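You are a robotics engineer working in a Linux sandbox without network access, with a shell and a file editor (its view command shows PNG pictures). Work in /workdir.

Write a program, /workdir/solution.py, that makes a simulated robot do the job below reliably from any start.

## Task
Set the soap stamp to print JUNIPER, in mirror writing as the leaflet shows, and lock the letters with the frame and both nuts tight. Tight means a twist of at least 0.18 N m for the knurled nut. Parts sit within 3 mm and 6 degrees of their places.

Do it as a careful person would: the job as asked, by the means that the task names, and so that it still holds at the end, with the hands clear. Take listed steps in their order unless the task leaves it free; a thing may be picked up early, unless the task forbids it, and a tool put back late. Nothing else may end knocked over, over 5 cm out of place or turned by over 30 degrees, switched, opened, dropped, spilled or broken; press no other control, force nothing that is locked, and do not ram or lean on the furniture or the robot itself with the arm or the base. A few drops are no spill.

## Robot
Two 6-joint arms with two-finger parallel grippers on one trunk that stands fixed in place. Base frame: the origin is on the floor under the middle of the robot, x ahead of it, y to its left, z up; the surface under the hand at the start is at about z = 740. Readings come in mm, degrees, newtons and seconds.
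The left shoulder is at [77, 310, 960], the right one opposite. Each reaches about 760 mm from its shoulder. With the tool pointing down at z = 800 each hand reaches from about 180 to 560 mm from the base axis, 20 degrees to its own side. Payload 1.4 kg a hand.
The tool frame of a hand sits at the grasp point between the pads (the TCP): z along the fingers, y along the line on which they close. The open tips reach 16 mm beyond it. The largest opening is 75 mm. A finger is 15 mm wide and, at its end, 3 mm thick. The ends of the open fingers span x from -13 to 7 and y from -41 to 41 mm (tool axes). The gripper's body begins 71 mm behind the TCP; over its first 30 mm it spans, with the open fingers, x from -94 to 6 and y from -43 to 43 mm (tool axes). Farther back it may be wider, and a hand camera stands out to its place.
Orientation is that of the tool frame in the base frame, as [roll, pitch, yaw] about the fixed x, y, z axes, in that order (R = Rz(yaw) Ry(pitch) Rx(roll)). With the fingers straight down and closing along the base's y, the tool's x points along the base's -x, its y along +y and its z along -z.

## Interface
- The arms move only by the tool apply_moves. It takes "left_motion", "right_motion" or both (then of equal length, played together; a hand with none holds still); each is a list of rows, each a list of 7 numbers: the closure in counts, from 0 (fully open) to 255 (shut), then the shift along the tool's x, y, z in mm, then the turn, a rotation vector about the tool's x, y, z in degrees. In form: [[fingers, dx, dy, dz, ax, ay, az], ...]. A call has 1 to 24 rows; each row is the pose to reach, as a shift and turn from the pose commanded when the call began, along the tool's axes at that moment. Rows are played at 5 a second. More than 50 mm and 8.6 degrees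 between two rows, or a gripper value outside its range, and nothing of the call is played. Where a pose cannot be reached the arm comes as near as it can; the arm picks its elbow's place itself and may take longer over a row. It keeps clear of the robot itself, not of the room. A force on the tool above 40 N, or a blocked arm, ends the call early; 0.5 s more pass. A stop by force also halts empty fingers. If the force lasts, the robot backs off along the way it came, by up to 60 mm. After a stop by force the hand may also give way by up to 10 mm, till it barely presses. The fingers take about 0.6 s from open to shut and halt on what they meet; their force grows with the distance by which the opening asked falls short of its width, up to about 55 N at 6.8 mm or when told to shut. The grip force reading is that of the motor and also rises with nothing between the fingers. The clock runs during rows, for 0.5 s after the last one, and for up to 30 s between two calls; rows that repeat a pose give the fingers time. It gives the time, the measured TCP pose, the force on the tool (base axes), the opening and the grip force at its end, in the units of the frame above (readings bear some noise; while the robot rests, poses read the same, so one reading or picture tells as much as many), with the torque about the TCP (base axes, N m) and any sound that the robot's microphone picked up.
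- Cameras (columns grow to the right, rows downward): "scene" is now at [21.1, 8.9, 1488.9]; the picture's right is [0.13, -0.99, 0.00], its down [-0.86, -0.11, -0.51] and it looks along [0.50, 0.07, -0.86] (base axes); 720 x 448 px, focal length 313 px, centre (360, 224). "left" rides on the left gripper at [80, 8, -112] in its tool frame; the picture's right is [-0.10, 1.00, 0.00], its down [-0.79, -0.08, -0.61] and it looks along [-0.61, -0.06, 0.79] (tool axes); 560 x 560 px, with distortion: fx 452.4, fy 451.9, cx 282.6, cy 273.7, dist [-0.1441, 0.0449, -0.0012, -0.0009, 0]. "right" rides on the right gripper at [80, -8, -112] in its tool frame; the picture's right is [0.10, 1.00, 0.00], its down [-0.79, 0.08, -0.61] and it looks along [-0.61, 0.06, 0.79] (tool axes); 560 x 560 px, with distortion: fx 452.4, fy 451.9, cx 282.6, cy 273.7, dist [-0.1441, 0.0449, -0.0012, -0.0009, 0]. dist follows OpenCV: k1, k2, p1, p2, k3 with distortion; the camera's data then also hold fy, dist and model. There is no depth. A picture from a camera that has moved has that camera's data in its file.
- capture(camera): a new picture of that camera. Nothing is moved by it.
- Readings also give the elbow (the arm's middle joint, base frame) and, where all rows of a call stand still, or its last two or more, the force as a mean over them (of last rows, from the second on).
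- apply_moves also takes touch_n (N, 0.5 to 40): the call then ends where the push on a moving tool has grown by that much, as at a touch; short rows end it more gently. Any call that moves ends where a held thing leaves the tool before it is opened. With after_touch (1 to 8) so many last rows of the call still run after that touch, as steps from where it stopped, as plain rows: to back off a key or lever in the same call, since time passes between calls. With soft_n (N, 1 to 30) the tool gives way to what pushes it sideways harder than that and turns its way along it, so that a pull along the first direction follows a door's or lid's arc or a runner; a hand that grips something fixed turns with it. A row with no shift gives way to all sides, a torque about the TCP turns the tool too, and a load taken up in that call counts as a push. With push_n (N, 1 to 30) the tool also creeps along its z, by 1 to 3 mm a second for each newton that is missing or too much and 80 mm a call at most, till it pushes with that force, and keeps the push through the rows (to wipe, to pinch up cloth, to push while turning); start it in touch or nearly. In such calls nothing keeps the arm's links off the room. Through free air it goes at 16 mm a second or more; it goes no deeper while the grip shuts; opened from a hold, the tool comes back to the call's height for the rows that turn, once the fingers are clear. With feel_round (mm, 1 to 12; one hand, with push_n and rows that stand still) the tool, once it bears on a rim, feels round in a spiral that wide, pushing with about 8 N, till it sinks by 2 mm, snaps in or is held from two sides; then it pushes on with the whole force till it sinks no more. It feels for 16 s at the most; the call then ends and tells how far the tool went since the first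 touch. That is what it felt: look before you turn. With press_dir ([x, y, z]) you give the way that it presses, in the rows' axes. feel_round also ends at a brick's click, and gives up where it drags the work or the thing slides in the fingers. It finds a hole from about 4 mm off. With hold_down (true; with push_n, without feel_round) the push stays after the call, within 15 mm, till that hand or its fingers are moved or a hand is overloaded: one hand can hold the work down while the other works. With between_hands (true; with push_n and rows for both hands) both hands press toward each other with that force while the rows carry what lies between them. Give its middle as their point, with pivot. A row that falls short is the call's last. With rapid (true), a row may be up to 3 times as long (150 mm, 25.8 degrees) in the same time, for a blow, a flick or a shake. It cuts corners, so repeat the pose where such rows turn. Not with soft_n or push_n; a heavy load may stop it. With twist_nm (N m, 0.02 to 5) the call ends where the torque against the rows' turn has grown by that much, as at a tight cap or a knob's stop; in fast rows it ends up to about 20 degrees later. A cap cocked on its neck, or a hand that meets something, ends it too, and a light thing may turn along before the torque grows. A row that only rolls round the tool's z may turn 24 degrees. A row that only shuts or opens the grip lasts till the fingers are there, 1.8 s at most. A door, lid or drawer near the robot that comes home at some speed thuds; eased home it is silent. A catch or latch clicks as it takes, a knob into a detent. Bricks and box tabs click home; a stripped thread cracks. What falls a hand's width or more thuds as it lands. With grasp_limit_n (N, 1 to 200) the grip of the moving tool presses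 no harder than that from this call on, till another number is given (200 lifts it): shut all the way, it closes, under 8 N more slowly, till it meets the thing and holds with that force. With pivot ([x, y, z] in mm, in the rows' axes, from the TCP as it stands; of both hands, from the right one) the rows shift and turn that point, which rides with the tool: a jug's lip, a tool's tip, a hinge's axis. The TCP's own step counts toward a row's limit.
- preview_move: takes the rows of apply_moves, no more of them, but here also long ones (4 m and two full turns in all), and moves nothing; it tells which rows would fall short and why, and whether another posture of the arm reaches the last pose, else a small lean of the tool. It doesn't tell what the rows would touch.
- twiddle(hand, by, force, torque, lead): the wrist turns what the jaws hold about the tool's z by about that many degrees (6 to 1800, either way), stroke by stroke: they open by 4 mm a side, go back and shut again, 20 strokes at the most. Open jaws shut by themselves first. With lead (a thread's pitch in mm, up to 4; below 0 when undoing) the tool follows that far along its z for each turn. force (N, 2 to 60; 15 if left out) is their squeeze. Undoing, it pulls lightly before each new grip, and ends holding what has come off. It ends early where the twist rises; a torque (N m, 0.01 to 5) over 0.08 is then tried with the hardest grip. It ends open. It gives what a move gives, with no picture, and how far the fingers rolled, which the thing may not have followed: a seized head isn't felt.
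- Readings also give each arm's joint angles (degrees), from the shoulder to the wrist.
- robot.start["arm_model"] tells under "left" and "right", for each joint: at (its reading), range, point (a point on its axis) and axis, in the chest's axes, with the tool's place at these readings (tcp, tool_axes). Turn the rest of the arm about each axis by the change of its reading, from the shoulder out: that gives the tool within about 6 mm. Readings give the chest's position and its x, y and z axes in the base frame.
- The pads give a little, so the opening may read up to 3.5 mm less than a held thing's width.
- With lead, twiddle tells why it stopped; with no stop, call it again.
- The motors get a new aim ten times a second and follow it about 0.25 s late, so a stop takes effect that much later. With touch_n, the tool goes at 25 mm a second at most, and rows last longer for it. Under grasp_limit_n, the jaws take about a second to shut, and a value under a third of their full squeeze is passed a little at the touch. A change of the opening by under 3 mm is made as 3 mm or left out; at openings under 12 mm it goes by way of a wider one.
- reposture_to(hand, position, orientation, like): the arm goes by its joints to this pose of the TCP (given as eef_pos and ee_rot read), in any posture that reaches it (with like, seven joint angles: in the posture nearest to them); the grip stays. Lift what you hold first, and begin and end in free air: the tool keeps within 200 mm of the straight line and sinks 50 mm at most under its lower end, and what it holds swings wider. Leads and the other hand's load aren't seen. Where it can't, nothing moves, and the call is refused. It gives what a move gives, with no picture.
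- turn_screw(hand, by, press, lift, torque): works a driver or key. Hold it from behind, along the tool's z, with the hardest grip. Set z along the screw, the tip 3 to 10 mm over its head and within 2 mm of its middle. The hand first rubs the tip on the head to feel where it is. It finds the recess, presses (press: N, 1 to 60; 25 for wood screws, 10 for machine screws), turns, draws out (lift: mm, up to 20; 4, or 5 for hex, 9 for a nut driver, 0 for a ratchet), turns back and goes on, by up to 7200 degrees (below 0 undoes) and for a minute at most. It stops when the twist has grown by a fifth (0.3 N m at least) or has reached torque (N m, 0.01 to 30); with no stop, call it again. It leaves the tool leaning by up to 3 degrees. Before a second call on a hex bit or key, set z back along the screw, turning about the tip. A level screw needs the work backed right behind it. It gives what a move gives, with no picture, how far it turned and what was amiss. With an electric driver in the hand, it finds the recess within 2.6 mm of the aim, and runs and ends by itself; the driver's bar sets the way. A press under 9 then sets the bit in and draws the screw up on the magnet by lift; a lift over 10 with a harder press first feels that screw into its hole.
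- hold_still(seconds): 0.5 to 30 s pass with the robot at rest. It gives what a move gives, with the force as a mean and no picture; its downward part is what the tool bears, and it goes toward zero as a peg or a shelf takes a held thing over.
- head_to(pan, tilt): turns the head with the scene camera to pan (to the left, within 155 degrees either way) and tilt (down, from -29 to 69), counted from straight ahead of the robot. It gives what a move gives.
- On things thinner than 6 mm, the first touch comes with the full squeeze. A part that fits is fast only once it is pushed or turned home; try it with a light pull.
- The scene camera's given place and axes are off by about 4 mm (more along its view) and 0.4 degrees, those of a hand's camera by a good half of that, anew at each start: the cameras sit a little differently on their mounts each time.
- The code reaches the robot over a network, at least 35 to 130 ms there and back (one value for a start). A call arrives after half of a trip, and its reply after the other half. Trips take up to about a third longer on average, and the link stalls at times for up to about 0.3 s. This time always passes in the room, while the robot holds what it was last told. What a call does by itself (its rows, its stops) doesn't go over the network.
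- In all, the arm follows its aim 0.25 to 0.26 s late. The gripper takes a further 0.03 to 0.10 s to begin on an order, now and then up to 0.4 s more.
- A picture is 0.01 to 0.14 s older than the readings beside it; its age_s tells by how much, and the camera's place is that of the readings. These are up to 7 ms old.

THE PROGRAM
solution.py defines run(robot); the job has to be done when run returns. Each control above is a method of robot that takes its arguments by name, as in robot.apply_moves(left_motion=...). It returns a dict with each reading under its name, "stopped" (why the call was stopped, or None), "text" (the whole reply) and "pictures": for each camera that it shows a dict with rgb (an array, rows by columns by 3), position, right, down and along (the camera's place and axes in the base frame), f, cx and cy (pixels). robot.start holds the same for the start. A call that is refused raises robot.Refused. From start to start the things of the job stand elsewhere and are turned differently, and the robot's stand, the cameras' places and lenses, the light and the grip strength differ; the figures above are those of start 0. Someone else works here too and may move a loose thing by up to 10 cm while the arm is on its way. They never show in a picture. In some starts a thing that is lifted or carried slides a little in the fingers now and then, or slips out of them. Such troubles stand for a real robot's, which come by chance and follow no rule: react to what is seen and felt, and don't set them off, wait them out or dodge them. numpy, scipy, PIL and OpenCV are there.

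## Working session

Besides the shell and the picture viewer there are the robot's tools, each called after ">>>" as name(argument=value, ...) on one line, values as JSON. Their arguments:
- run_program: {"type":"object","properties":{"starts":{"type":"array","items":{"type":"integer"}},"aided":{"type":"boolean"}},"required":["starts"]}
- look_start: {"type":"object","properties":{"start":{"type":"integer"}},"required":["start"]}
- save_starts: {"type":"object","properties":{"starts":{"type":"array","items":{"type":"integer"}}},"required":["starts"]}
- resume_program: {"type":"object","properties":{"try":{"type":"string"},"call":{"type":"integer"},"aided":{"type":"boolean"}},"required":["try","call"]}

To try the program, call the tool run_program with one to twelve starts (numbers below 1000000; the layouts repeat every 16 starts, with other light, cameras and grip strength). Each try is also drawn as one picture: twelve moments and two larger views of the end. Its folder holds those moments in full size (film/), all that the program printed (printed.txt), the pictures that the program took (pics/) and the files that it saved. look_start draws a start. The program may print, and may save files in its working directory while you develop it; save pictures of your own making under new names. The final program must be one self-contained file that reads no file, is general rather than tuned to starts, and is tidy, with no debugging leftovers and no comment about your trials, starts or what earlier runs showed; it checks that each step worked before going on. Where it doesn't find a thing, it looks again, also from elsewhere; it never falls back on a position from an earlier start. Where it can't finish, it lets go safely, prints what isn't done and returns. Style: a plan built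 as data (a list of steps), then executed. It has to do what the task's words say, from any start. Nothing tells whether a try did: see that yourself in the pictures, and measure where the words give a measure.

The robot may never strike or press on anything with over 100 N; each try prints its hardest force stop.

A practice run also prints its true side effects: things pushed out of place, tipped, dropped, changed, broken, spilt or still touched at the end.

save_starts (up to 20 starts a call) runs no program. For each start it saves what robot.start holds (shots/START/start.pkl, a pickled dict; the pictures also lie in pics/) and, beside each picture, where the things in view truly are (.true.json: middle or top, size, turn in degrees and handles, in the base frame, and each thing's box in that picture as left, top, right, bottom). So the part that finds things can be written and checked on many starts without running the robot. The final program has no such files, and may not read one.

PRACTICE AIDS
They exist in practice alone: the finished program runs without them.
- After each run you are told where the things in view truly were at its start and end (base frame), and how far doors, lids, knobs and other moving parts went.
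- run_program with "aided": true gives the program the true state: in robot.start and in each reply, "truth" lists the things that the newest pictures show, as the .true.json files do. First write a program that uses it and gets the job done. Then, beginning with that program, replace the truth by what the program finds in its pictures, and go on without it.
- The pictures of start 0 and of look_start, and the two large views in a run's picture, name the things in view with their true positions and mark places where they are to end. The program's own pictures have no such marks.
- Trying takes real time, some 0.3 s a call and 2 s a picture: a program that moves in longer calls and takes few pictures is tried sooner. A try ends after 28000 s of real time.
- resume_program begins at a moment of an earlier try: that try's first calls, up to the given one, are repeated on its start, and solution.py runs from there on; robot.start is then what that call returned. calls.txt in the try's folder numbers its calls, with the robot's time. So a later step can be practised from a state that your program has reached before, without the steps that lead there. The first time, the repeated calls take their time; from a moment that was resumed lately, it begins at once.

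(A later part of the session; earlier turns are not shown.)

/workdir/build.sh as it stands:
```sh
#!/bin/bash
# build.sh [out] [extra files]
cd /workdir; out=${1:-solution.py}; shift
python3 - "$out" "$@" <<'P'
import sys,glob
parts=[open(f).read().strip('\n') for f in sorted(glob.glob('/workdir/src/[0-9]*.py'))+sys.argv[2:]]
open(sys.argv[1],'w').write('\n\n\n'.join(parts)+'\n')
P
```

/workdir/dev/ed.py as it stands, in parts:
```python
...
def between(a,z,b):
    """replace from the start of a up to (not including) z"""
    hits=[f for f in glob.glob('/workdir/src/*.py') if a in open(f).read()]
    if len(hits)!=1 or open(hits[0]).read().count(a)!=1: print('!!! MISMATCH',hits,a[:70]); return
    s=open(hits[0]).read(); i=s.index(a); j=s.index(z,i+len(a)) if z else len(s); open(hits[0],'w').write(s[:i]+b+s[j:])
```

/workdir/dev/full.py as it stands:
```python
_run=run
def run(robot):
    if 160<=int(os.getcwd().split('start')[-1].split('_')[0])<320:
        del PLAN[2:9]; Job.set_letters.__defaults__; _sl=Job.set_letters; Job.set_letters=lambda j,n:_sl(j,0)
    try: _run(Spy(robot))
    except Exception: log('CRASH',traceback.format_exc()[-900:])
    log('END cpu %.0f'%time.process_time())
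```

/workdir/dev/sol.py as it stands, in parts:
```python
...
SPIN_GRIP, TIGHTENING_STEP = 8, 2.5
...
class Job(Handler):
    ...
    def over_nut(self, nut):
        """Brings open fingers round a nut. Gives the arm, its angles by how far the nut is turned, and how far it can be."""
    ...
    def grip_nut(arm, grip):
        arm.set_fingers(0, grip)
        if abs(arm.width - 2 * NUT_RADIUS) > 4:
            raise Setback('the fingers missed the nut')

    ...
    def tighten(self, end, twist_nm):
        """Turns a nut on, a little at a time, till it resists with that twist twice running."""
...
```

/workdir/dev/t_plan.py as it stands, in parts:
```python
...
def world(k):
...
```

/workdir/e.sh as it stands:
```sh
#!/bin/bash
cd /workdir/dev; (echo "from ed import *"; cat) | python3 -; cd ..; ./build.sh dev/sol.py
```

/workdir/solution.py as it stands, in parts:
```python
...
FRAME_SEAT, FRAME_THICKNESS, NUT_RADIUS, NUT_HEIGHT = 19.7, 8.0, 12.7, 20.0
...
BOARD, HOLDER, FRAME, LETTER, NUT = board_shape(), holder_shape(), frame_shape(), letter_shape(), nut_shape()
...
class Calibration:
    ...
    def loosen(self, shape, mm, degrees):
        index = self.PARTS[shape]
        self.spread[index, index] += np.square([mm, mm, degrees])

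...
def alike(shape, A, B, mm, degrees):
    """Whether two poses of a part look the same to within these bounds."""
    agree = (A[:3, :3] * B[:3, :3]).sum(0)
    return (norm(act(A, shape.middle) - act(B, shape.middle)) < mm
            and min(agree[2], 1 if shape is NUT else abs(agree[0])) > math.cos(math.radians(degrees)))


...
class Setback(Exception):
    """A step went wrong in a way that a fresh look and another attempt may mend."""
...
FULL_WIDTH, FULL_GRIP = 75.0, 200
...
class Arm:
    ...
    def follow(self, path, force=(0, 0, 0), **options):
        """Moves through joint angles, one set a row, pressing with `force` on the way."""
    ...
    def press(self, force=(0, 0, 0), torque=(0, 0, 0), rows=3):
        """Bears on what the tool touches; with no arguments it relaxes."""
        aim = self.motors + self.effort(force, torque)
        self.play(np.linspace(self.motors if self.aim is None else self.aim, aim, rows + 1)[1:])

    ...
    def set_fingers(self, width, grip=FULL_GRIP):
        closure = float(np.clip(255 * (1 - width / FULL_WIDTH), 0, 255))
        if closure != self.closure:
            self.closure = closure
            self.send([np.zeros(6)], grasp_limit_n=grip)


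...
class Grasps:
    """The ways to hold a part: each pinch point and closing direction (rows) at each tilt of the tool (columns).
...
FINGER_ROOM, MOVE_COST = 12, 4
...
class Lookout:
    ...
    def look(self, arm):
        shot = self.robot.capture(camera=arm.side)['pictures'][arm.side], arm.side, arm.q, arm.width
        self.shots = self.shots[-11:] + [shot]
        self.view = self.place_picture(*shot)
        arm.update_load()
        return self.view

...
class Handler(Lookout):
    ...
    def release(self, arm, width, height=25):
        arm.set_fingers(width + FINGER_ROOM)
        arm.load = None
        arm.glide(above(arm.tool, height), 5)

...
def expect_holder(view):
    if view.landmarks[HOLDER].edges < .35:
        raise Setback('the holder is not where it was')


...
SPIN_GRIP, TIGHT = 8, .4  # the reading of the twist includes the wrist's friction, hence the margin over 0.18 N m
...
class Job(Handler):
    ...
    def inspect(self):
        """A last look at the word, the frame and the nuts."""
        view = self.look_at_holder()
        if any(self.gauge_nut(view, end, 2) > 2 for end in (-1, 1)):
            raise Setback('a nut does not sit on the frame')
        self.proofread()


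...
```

View /workdir/tmp/m.png

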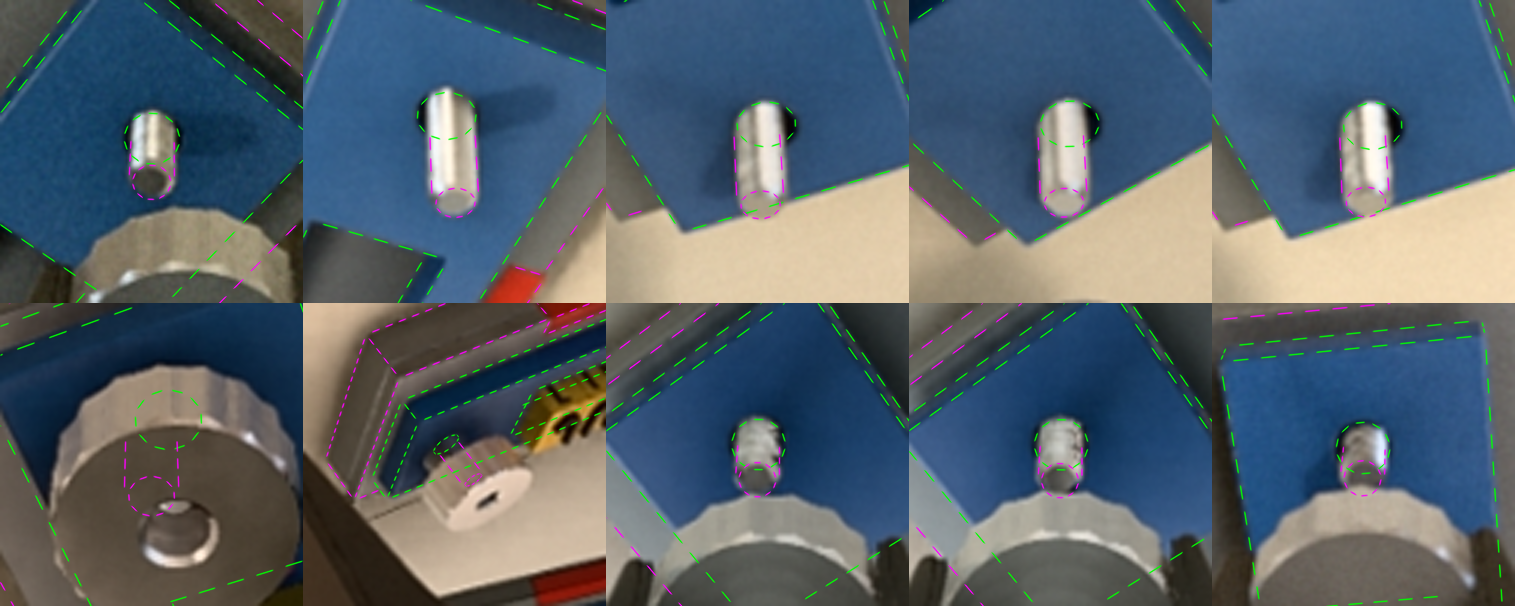

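```bash
cd /workdir; ./e.sh <<'E'
rep('(.5, .5, .3)]))','(.7, .7, .4)]))')
between('''    def tighten(self, end, twist_nm):''','''    def inspect(self):''','''    def tighten(self, end, twist_nm):
        """Turns a nut on, a little at a time, till it resists with that twist twice running."""
        arm, turned, span = self.over_nut(self.nuts[end])
        self.expect_unturned(arm, 1)
        for _ in range(int(540 / span)):
            self.grip_nut(arm, FULL_GRIP)
            twist_before, strained = 0, 0
            for angle in np.arange(TIGHTENING_STEP, span, TIGHTENING_STEP):
                arm.follow([turned(angle)], (0, 0, -1.5))
                if min(twist_before, arm.moment[2]) >= twist_nm or arm.moment[2] > 2 * TIGHT:
                    arm.press()
                    self.release(arm, 2 * NUT_RADIUS)
                    self.expect_unturned(arm, 2)
                    return
                twist_before, strained = arm.moment[2], strained + (arm.moment[2] > TIGHT / 2)
                if strained == 7:
                    self.expect_unturned(arm, 6)
                    strained = 0
            arm.press()
            arm.set_fingers(2 * NUT_RADIUS + FINGER_ROOM)
            arm.follow([turned(angle) for angle in np.arange(span, -1, -Grasps.STEP)])
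        raise Setback('the nut does not get tight')

    def expect_unturned(self, arm, degrees):
        """Looks at the holder, which may have turned along by about so many degrees."""
        self.calibration.loosen(HOLDER, degrees, degrees)
        expect_holder(self.look(arm))
        if not alike(HOLDER, self.world.holder, self.holder_goal, 120, 15):
            raise Setback('the holder turns along with the nut')

''')
rep('''        self.release(arm, 2 * NUT_RADIUS)
        self.look(arm)
''','''        self.release(arm, 2 * NUT_RADIUS)
        self.expect_unturned(arm, 1)
''')
E
./build.sh solution.py dev/dbg.py dev/full.py; rm -rf runs/0[01]*_*/s*.pkl
```

```text
(no output)
```

>>> run_program(starts=[0,2,3,5,7,9,12,13], aided=true)

```text
start 0: the program ran to its end; ended at 1190 s after 588 calls; force stops 0; side effects: none; picture: runs/023_start0/film.png
truly, at the start (base frame, mm): type holder middle [528.0, 40.0, 760.0], turned -90.0 degrees; letter j type block middle [332.0, 214.0, 752.0], turned -81.0 degrees; letter u type block middle [369.0, -83.0, 760.0], turned -90.0 degrees; letter n type block middle [439.0, 259.0, 751.0], turned -166.0 degrees; letter i type block middle [478.0, -78.0, 752.0], turned 166.0 degrees; letter p type block middle [409.0, 239.0, 757.0], turned -159.0 degrees; letter e type block middle [403.0, -149.0, 760.0], turned 57.0 degrees; letter r type block middle [374.0, 167.0, 760.0], turned 8.0 degrees; locking frame middle [436.0, 40.0, 759.0], turned -90.0 degrees; knurled nut middle [457.0, 155.0, 758.0], turned -56.0 degrees; knurled nut middle [334.0, 76.0, 750.0], turned 89.0 degrees; gift tray middle [515.0, -320.0, 754.0], turned -90.0 degrees; letter l type block middle [369.0, -1.0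, 760.0], turned -90.0 degrees; face cloth middle [461.0, 390.0, 760.0], its own corners [[548.0, 425.0, 772.0], [472.0, 350.0, 742.0], [536.0, 347.0, 747.0], [345.0, 487.0, 750.0]], 28% lying open; type board middle [405.0, 40.0, 747.0], turned -90.0 degrees; letter a type block middle [369.0, 122.0, 760.0], turned -90.0 degrees
truly, at the end (base frame, mm): type holder middle [527.0, 40.0, 760.0], turned -90.0 degrees; letter j type block middle [527.0, 3.0, 766.0], turned -90.0 degrees; letter u type block middle [527.0, 15.0, 766.0], turned -90.0 degrees; letter n type block middle [527.0, 27.0, 766.0], turned 90.0 degrees; letter i type block middle [527.0, 39.0, 766.0], turned 90.0 degrees; letter p type block middle [527.0, 51.0, 766.0], turned -90.0 degrees; letter e type block middle [527.0, 63.0, 766.0], turned -90.0 degrees; letter r type block middle [527.0, 76.0, 766.0], turned -90.0 degrees; locking frame middle [527.0, 39.0, 764.0], turned -90.0 degrees; knurled nut middle [527.0, -28.0, 778.0], turned 17.0 degrees; knurled nut middle [527.0, 108.0, 778.0], turned 74.0 degrees; face cloth middle [461.0, 390.0, 760.0], its own corners [[548.0, 425.0, 772.0], [472.0, 350.0, 742.0], [536.0, 347.0, 747.0], [345.0, 487.0, 750.0]], 28% lying open; new lavender soap bar middle [323.0, -764.0, 770.0], turned -1.0 degrees; gift tray middle [515.0, -320.0, 754.0], turned -90.0 degrees; guest soap middle [606.0, 455.0, 752.0], turned -87.0 degrees; date sign middle [445.0, -790.0, 770.0], turned -90.0 degrees
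The stamp is set to JUNIPER and locked.

start 2: the program ran to its end; ended at 1135 s after 574 calls; force stops 0; side effects: none; picture: runs/023_start2/film.png
truly, at the start (base frame, mm): type holder middle [521.0, 76.0, 760.0], turned -88.0 degrees; letter j type block middle [356.0, 37.0, 760.0], turned -48.0 degrees; letter u type block middle [449.0, -156.0, 760.0], turned 26.0 degrees; letter n type block middle [446.0, 245.0, 752.0], turned 33.0 degrees; letter i type block middle [316.0, 144.0, 746.0], turned 63.0 degrees; letter p type block middle [387.0, 202.0, 760.0], turned 156.0 degrees; letter e type block middle [341.0, -117.0, 760.0], turned 23.0 degrees; letter r type block middle [363.0, 68.0, 760.0], turned -92.0 degrees; locking frame middle [429.0, 25.0, 759.0], turned -92.0 degrees; knurled nut middle [430.0, 165.0, 758.0], turned 88.0 degrees; knurled nut middle [385.0, -97.0, 758.0], turned 133.0 degrees; letter a type block middle [364.0, 109.0, 760.0], turned -92.0 degrees; letter l type block middle [360.0, -14.0, 760.0], turned -92.0 degrees; type board middle [398.0, 26.0, 747.0], turned -92.0 degrees; face cloth middle [461.0, 390.0, 760.0], its own corners [[548.0, 425.0, 772.0], [472.0, 350.0, 742.0], [536.0, 347.0, 747.0], [345.0, 487.0, 750.0]], 28% lying open; gift tray middle [515.0, -320.0, 754.0], turned -90.0 degrees
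truly, at the end (base frame, mm): type holder middle [520.0, 77.0, 760.0], turned -89.0 degrees; letter j type block middle [520.0, 40.0, 766.0], turned -89.0 degrees; letter u type block middle [520.0, 52.0, 766.0], turned -89.0 degrees; letter n type block middle [520.0, 64.0, 766.0], turned -89.0 degrees; letter i type block middle [520.0, 76.0, 766.0], turned -89.0 degrees; letter p type block middle [519.0, 88.0, 766.0], turned -89.0 degrees; letter e type block middle [519.0, 100.0, 766.0], turned -89.0 degrees; letter r type block middle [519.0, 114.0, 766.0], turned -89.0 degrees; locking frame middle [519.0, 76.0, 764.0], turned -89.0 degrees; knurled nut middle [521.0, 9.0, 778.0], turned -72.0 degrees; knurled nut middle [518.0, 145.0, 778.0], turned -101.0 degrees; face cloth middle [461.0, 390.0, 760.0], its own corners [[548.0, 425.0, 772.0], [472.0, 350.0, 742.0], [536.0, 347.0, 747.0], [345.0, 487.0, 750.0]], 28% lying open; new lavender soap bar middle [323.0, -764.0, 770.0], turned -1.0 degrees; gift tray middle [515.0, -320.0, 754.0], turned -90.0 degrees; guest soap middle [606.0, 455.0, 752.0], turned -87.0 degrees; date sign middle [445.0, -790.0, 770.0], turned -90.0 degrees
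The stamp is set to JUNIPER and locked.

start 3: the program ran to its end; ended at 376 s after 190 calls; force stops 0; side effects: type e is still touched; picture: runs/023_start3/film.png
truly, at the start (base frame, mm): type holder middle [574.0, 161.0, 760.0], turned -93.0 degrees; letter j type block middle [447.0, 136.0, 760.0], turned 171.0 degrees; letter u type block middle [423.0, 3.0, 760.0], turned 81.0 degrees; letter n type block middle [468.0, 282.0, 760.0], turned -52.0 degrees; letter i type block middle [399.0, -42.0, 760.0], turned -161.0 degrees; letter p type block middle [381.0, 193.0, 752.0], turned 1.0 degrees; letter e type block middle [482.0, -81.0, 751.0], turned 176.0 degrees; letter r type block middle [425.0, 304.0, 760.0], turned 96.0 degrees; locking frame middle [486.0, 140.0, 759.0], turned -90.0 degrees; knurled nut middle [478.0, 376.0, 750.0], turned 60.0 degrees; knurled nut middle [414.0, 43.0, 758.0], turned 23.0 degrees; face cloth middle [511.0, 490.0, 760.0], its own corners [[598.0, 525.0, 772.0], [522.0, 450.0, 742.0], [586.0, 447.0, 747.0], [394.0, 587.0, 750.0]], 28% lying open; letter l type block middle [419.0, 99.0, 760.0], turned -90.0 degrees; letter a type block middle [419.0, 222.0, 760.0], turned -90.0 degrees; type board middle [455.0, 140.0, 747.0], turned -90.0 degrees; gift tray middle [565.0, -220.0, 754.0], turned -90.0 degrees
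truly, at the end (base frame, mm): type holder middle [574.0, 161.0, 760.0], turned -93.0 degrees; letter j type block middle [572.0, 124.0, 766.0], turned -93.0 degrees; letter u type block middle [572.0, 136.0, 766.0], turned -93.0 degrees; letter n type block middle [573.0, 148.0, 766.0], turned 87.0 degrees; letter i type block middle [574.0, 160.0, 766.0], turned -93.0 degrees; letter p type block middle [574.0, 172.0, 766.0], turned -93.0 degrees; letter e type block middle [417.0, 165.0, 810.0], turned -179.0 degrees; letter r type block middle [425.0, 304.0, 760.0], turned 96.0 degrees; locking frame middle [486.0, 140.0, 759.0], turned -90.0 degrees; knurled nut middle [414.0, 43.0, 758.0], turned 23.0 degrees; letter a type block middle [419.0, 222.0, 760.0], turned -90.0 degrees; type board middle [455.0, 140.0, 747.0], turned -90.0 degrees; letter l type block middle [419.0, 99.0, 760.0], turned -90.0 degrees; new lavender soap bar middle [373.0, -664.0, 770.0], turned -1.0 degrees; leaflet middle [728.0, 140.0, 873.0], turned -90.0 degrees; face cloth middle [511.0, 490.0, 760.0], its own corners [[598.0, 525.0, 772.0], [522.0, 450.0, 742.0], [586.0, 447.0, 747.0], [394.0, 587.0, 750.0]], 28% lying open
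Not done: set letter E; set letter R; put the frame over the letters; start the first nut; run the first nut down; start the second nut; run the second nut down; make the second nut snug; tighten the first nut; tighten the second nut; try the first nut once more; inspect the stamp; take the hands away

start 5: the program ran to its end; ended at 1185 s after 575 calls; force stops 0; side effects: none; picture: runs/023_start5/film.png
truly, at the start (base frame, mm): type holder middle [417.0, 81.0, 760.0], turned 90.0 degrees; letter j type block middle [297.0, -32.0, 760.0], turned 170.0 degrees; letter u type block middle [324.0, -92.0, 760.0], turned 60.0 degrees; letter n type block middle [233.0, 107.0, 752.0], turned 160.0 degrees; letter i type block middle [317.0, -177.0, 746.0], turned 64.0 degrees; letter p type block middle [252.0, 226.0, 760.0], turned 14.0 degrees; letter e type block middle [264.0, -167.0, 746.0], turned -85.0 degrees; letter r type block middle [275.0, 45.0, 760.0], turned 21.0 degrees; locking frame middle [336.0, 40.0, 759.0], turned -90.0 degrees; knurled nut middle [313.0, 191.0, 758.0], turned 148.0 degrees; knurled nut middle [376.0, -164.0, 750.0], turned -151.0 degrees; letter a type block middle [269.0, 122.0, 760.0], turned -90.0 degrees; letter l type block middle [269.0, -1.0, 760.0], turned -90.0 degrees; type board middle [305.0, 40.0, 747.0], turned -90.0 degrees; gift tray middle [415.0, -320.0, 754.0], turned -90.0 degrees; leaflet middle [580.0, 38.0, 873.0], turned -89.0 degrees
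truly, at the end (base frame, mm): type holder middle [417.0, 80.0, 760.0], turned 89.0 degrees; letter j type block middle [417.0, 118.0, 766.0], turned 89.0 degrees; letter u type block middle [417.0, 106.0, 766.0], turned 89.0 degrees; letter n type block middle [417.0, 94.0, 766.0], turned -91.0 degrees; letter i type block middle [417.0, 82.0, 766.0], turned -91.0 degrees; letter p type block middle [417.0, 70.0, 766.0], turned 89.0 degrees; letter e type block middle [417.0, 58.0, 766.0], turned 89.0 degrees; letter r type block middle [416.0, 44.0, 766.0], turned 89.0 degrees; locking frame middle [418.0, 80.0, 764.0], turned -91.0 degrees; knurled nut middle [416.0, 12.0, 778.0], turned -70.0 degrees; knurled nut middle [418.0, 148.0, 778.0], turned -83.0 degrees; face cloth middle [361.0, 390.0, 760.0], its own corners [[448.0, 425.0, 772.0], [372.0, 350.0, 742.0], [436.0, 347.0, 747.0], [245.0, 487.0, 750.0]], 28% lying open; gift tray middle [415.0, -320.0, 754.0], turned -90.0 degrees; guest soap middle [506.0, 455.0, 752.0], turned -87.0 degrees; slatted soap dish middle [512.0, 343.0, 749.0], turned -90.0 degrees; date sign middle [345.0, -790.0, 770.0], turned -90.0 degrees
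The stamp is set to JUNIPER and locked.

start 7: the program ran to its end; ended at 1246 s after 618 calls; force stops 0; side effects: none; picture: runs/023_start7/film.png
truly, at the start (base frame, mm): type holder middle [526.0, -41.0, 760.0], turned -91.0 degrees; letter j type block middle [488.0, 105.0, 746.0], turned 156.0 degrees; letter u type block middle [480.0, -199.0, 756.0], turned -103.0 degrees; letter n type block middle [412.0, 170.0, 760.0], turned -12.0 degrees; letter i type block middle [334.0, -5.0, 752.0], turned -12.0 degrees; letter p type block middle [355.0, 195.0, 746.0], turned 105.0 degrees; letter e type block middle [391.0, -6.0, 760.0], turned -25.0 degrees; letter r type block middle [417.0, -167.0, 760.0], turned -34.0 degrees; locking frame middle [436.0, -10.0, 759.0], turned -90.0 degrees; knurled nut middle [394.0, 125.0, 758.0], turned -123.0 degrees; knurled nut middle [412.0, -215.0, 750.0], turned 168.0 degrees; face cloth middle [461.0, 340.0, 760.0], its own corners [[548.0, 375.0, 772.0], [472.0, 300.0, 742.0], [536.0, 297.0, 747.0], [345.0, 437.0, 750.0]], 28% lying open; letter l type block middle [369.0, -51.0, 760.0], turned -90.0 degrees; type board middle [405.0, -10.0, 747.0], turned -90.0 degrees; letter a type block middle [369.0, 72.0, 760.0], turned -90.0 degrees; guest soap middle [606.0, 405.0, 752.0], turned -87.0 degrees
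truly, at the end (base frame, mm): type holder middle [525.0, -41.0, 760.0], turned -91.0 degrees; letter j type block middle [524.0, -78.0, 766.0], turned -91.0 degrees; letter u type block middle [525.0, -66.0, 766.0], turned -91.0 degrees; letter n type block middle [525.0, -54.0, 766.0], turned -91.0 degrees; letter i type block middle [525.0, -42.0, 766.0], turned 89.0 degrees; letter p type block middle [526.0, -30.0, 766.0], turned -91.0 degrees; letter e type block middle [526.0, -18.0, 766.0], turned -91.0 degrees; letter r type block middle [526.0, -6.0, 766.0], turned -91.0 degrees; locking frame middle [526.0, -41.0, 764.0], turned -92.0 degrees; knurled nut middle [527.0, 27.0, 784.0], turned -23.0 degrees; knurled nut middle [412.0, -215.0, 750.0], turned 168.0 degrees; face cloth middle [461.0, 340.0, 760.0], its own corners [[548.0, 375.0, 772.0], [472.0, 300.0, 742.0], [536.0, 297.0, 747.0], [345.0, 437.0, 750.0]], 28% lying open; gift tray middle [515.0, -370.0, 754.0], turned -90.0 degrees; guest soap middle [606.0, 405.0, 752.0], turned -87.0 degrees; slatted soap dish middle [612.0, 293.0, 749.0], turned -90.0 degrees; letter a type block middle [369.0, 72.0, 760.0], turned -90.0 degrees
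Not done: run the first nut down; start the second nut; run the second nut down; make the second nut snug; tighten the first nut; tighten the second nut; try the first nut once more; inspect the stamp

start 9: the program ran to its end; ended at 1204 s after 552 calls; force stops 0; side effects: none; picture: runs/023_start9/film.png
truly, at the start (base frame, mm): type holder middle [635.0, 62.0, 760.0], turned -88.0 degrees; letter j type block middle [432.0, 100.0, 752.0], turned -94.0 degrees; letter u type block middle [579.0, -88.0, 756.0], turned -63.0 degrees; letter n type block middle [514.0, 274.0, 752.0], turned -3.0 degrees; letter i type block middle [452.0, -132.0, 760.0], turned -173.0 degrees; letter p type block middle [469.0, 204.0, 760.0], turned -90.0 degrees; letter e type block middle [563.0, 218.0, 760.0], turned 41.0 degrees; letter r type block middle [424.0, 23.0, 746.0], turned 170.0 degrees; locking frame middle [536.0, 40.0, 759.0], turned -90.0 degrees; knurled nut middle [485.0, 80.0, 758.0], turned -19.0 degrees; knurled nut middle [407.0, -85.0, 750.0], turned -68.0 degrees; letter l type block middle [469.0, -1.0, 760.0], turned -90.0 degrees; type board middle [505.0, 40.0, 747.0], turned -90.0 degrees; letter a type block middle [469.0, 122.0, 760.0], turned -90.0 degrees; face cloth middle [561.0, 390.0, 760.0], its own corners [[648.0, 425.0, 772.0], [572.0, 350.0, 742.0], [636.0, 347.0, 747.0], [445.0, 487.0, 750.0]], 28% lying open; gift tray middle [615.0, -320.0, 754.0], turned -90.0 degrees
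truly, at the end (base frame, mm): type holder middle [592.0, 62.0, 760.0], turned -88.0 degrees; letter j type block middle [594.0, 25.0, 766.0], turned -88.0 degrees; letter u type block middle [593.0, 37.0, 766.0], turned -88.0 degrees; letter n type block middle [593.0, 49.0, 766.0], turned -88.0 degrees; letter i type block middle [593.0, 61.0, 766.0], turned 92.0 degrees; letter p type block middle [592.0, 73.0, 766.0], turned -88.0 degrees; letter e type block middle [591.0, 85.0, 766.0], turned -88.0 degrees; letter r type block middle [591.0, 99.0, 766.0], turned -88.0 degrees; locking frame middle [593.0, 62.0, 764.0], turned -87.0 degrees; knurled nut middle [589.0, 130.0, 778.0], turned -57.0 degrees; knurled nut middle [513.0, 174.0, 760.0], turned -120.0 degrees; face cloth middle [561.0, 390.0, 760.0], its own corners [[648.0, 425.0, 772.0], [572.0, 350.0, 742.0], [636.0, 347.0, 747.0], [445.0, 487.0, 750.0]], 28% lying open; new lavender soap bar middle [423.0, -764.0, 770.0], turned -1.0 degrees; gift tray middle [615.0, -320.0, 754.0], turned -90.0 degrees; new lavender soap bar middle [420.0, -821.0, 770.0], turned 1.0 degrees
Not done: start the second nut; run the second nut down; make the second nut snug; tighten the first nut; tighten the second nut; try the first nut once more; inspect the stamp

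start 12: the program ran to its end; ended at 527 s after 229 calls; force stops 0; side effects: none; picture: runs/023_start12/film.png
truly, at the start (base frame, mm): type holder middle [424.0, 14.0, 760.0], turned 85.0 degrees; letter j type block middle [283.0, 244.0, 756.0], turned -147.0 degrees; letter u type block middle [232.0, -55.0, 752.0], turned -30.0 degrees; letter n type block middle [311.0, -118.0, 760.0], turned 171.0 degrees; letter i type block middle [378.0, -116.0, 752.0], turned -97.0 degrees; letter p type block middle [229.0, 166.0, 746.0], turned 125.0 degrees; letter e type block middle [269.0, -42.0, 760.0], turned -90.0 degrees; letter r type block middle [212.0, 77.0, 751.0], turned 93.0 degrees; locking frame middle [336.0, 40.0, 759.0], turned -90.0 degrees; knurled nut middle [379.0, 142.0, 752.0], turned 87.0 degrees; knurled nut middle [361.0, -161.0, 750.0], turned 52.0 degrees; face cloth middle [361.0, 390.0, 760.0], its own corners [[448.0, 425.0, 772.0], [372.0, 350.0, 742.0], [436.0, 347.0, 747.0], [245.0, 487.0, 750.0]], 28% lying open; gift tray middle [415.0, -320.0, 754.0], turned -90.0 degrees; letter l type block middle [269.0, -1.0, 760.0], turned -90.0 degrees; type board middle [305.0, 40.0, 747.0], turned -90.0 degrees; guest soap middle [506.0, 455.0, 752.0], turned -87.0 degrees
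truly, at the end (base frame, mm): type holder middle [424.0, 14.0, 760.0], turned 85.0 degrees; letter j type block middle [428.0, 51.0, 766.0], turned 85.0 degrees; letter u type block middle [426.0, 39.0, 766.0], turned 85.0 degrees; letter n type block middle [426.0, 27.0, 766.0], turned 85.0 degrees; letter i type block middle [425.0, 15.0, 766.0], turned -95.0 degrees; letter p type block middle [229.0, 166.0, 746.0], turned 125.0 degrees; letter e type block middle [269.0, -42.0, 760.0], turned -90.0 degrees; letter r type block middle [212.0, 77.0, 751.0], turned 93.0 degrees; locking frame middle [336.0, 40.0, 759.0], turned -90.0 degrees; knurled nut middle [379.0, 142.0, 752.0], turned 87.0 degrees; knurled nut middle [361.0, -161.0, 750.0], turned 52.0 degrees; face cloth middle [361.0, 390.0, 760.0], its own corners [[448.0, 425.0, 772.0], [372.0, 350.0, 742.0], [436.0, 347.0, 747.0], [245.0, 487.0, 750.0]], 28% lying open; gift tray middle [415.0, -320.0, 754.0], turned -90.0 degrees; guest soap middle [506.0, 455.0, 752.0], turned -87.0 degrees; slatted soap dish middle [512.0, 343.0, 749.0], turned -90.0 degrees; guest soap middle [581.0, 455.0, 752.0], turned -92.0 degrees
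Not done: set letter P; set letter E; set letter R; put the frame over the letters; start the first nut; run the first nut down; start the second nut; run the second nut down; make the second nut snug; tighten the first nut; tighten the second nut; try the first nut once more; inspect the stamp

start 13: the program ran to its end; ended at 1618 s after 847 calls; force stops 0; side effects: none; picture: runs/023_start13/film.png
truly, at the start (base frame, mm): type holder middle [579.0, 119.0, 760.0], turned -95.0 degrees; letter j type block middle [413.0, 308.0, 746.0], turned 118.0 degrees; letter u type block middle [534.0, -62.0, 746.0], turned 138.0 degrees; letter n type block middle [378.0, 231.0, 746.0], turned -36.0 degrees; letter i type block middle [499.0, -94.0, 760.0], turned 163.0 degrees; letter p type block middle [483.0, 271.0, 760.0], turned -52.0 degrees; letter e type block middle [370.0, -12.0, 746.0], turned -152.0 degrees; letter r type block middle [382.0, 281.0, 752.0], turned 170.0 degrees; locking frame middle [486.0, 90.0, 759.0], turned -90.0 degrees; knurled nut middle [503.0, 226.0, 758.0], turned -11.0 degrees; knurled nut middle [483.0, -50.0, 758.0], turned 90.0 degrees; letter l type block middle [419.0, 49.0, 760.0], turned -90.0 degrees; face cloth middle [511.0, 440.0, 760.0], its own corners [[598.0, 475.0, 772.0], [522.0, 400.0, 742.0], [586.0, 397.0, 747.0], [394.0, 537.0, 750.0]], 28% lying open; type board middle [455.0, 90.0, 747.0], turned -90.0 degrees; gift tray middle [565.0, -270.0, 754.0], turned -90.0 degrees; letter a type block middle [419.0, 172.0, 760.0], turned -90.0 degrees
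truly, at the end (base frame, mm): type holder middle [579.0, 119.0, 760.0], turned -95.0 degrees; letter j type block middle [575.0, 82.0, 766.0], turned -95.0 degrees; letter u type block middle [576.0, 94.0, 766.0], turned -95.0 degrees; letter n type block middle [577.0, 106.0, 766.0], turned 85.0 degrees; letter i type block middle [578.0, 118.0, 766.0], turned 85.0 degrees; letter p type block middle [580.0, 130.0, 766.0], turned -95.0 degrees; letter e type block middle [580.0, 142.0, 766.0], turned -95.0 degrees; letter r type block middle [582.0, 155.0, 766.0], turned -95.0 degrees; locking frame middle [482.0, 90.0, 759.0], turned -90.0 degrees; knurled nut middle [503.0, 226.0, 758.0], turned -11.0 degrees; knurled nut middle [483.0, -50.0, 758.0], turned 90.0 degrees; face cloth middle [511.0, 440.0, 760.0], its own corners [[598.0, 475.0, 772.0], [522.0, 400.0, 742.0], [586.0, 397.0, 747.0], [394.0, 537.0, 750.0]], 28% lying open; new lavender soap bar middle [373.0, -714.0, 770.0], turned -1.0 degrees; letter a type block middle [419.0, 172.0, 760.0], turned -90.0 degrees; new lavender soap bar middle [370.0, -771.0, 770.0], turned 1.0 degrees; gift tray middle [565.0, -270.0, 754.0], turned -90.0 degrees
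Not done: put the frame over the letters; start the first nut; run the first nut down; start the second nut; run the second nut down; make the second nut snug; tighten the first nut; tighten the second nut; try the first nut once more; inspect the stamp
```

```bash
cd /workdir && wc -l src/*.py && ls runs | tail -12 && cat dev/l.sh && cat build.sh && cat e.sh
```

```text
   141 src/10_geometry.py
   268 src/20_shapes.py
   278 src/30_vision.py
   156 src/40_calibration.py
   310 src/50_world.py
   141 src/60_motion.py
   286 src/70_planning.py
   143 src/75_lookout.py
   518 src/80_job.py
  2241 total
022_start165
022_start171
022_start4
022_start6
023_start0
023_start12
023_start13
023_start2
023_start3
023_start5
023_start7
023_start9
#!/bin/bash
# l.sh RUN START from to
awk -v a=$3 -v b=$4 '{n=substr($1,2)+0} n>=a&&n<=b' /workdir/runs/$1_start$2/log.txt | grep -v "${5:- new \| look }" | sed 's/  */ /g; s/\[ /[/g; s/^\[\([0-9]*\) [0-9]*s\]/\1/' | cut -c1-150
#!/bin/bash
# build.sh [out] [extra files]
cd /workdir; out=${1:-solution.py}; shift
python3 - "$out" "$@" <<'P'
import sys,glob
parts=[open(f).read().strip('\n') for f in sorted(glob.glob('/workdir/src/[0-9]*.py'))+sys.argv[2:]]
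open(sys.argv[1],'w').write('\n\n\n'.join(parts)+'\n')
P
#!/bin/bash
cd /workdir/dev; (echo "from ed import *"; cat) | python3 -; cd ..; ./build.sh dev/sol.py
```

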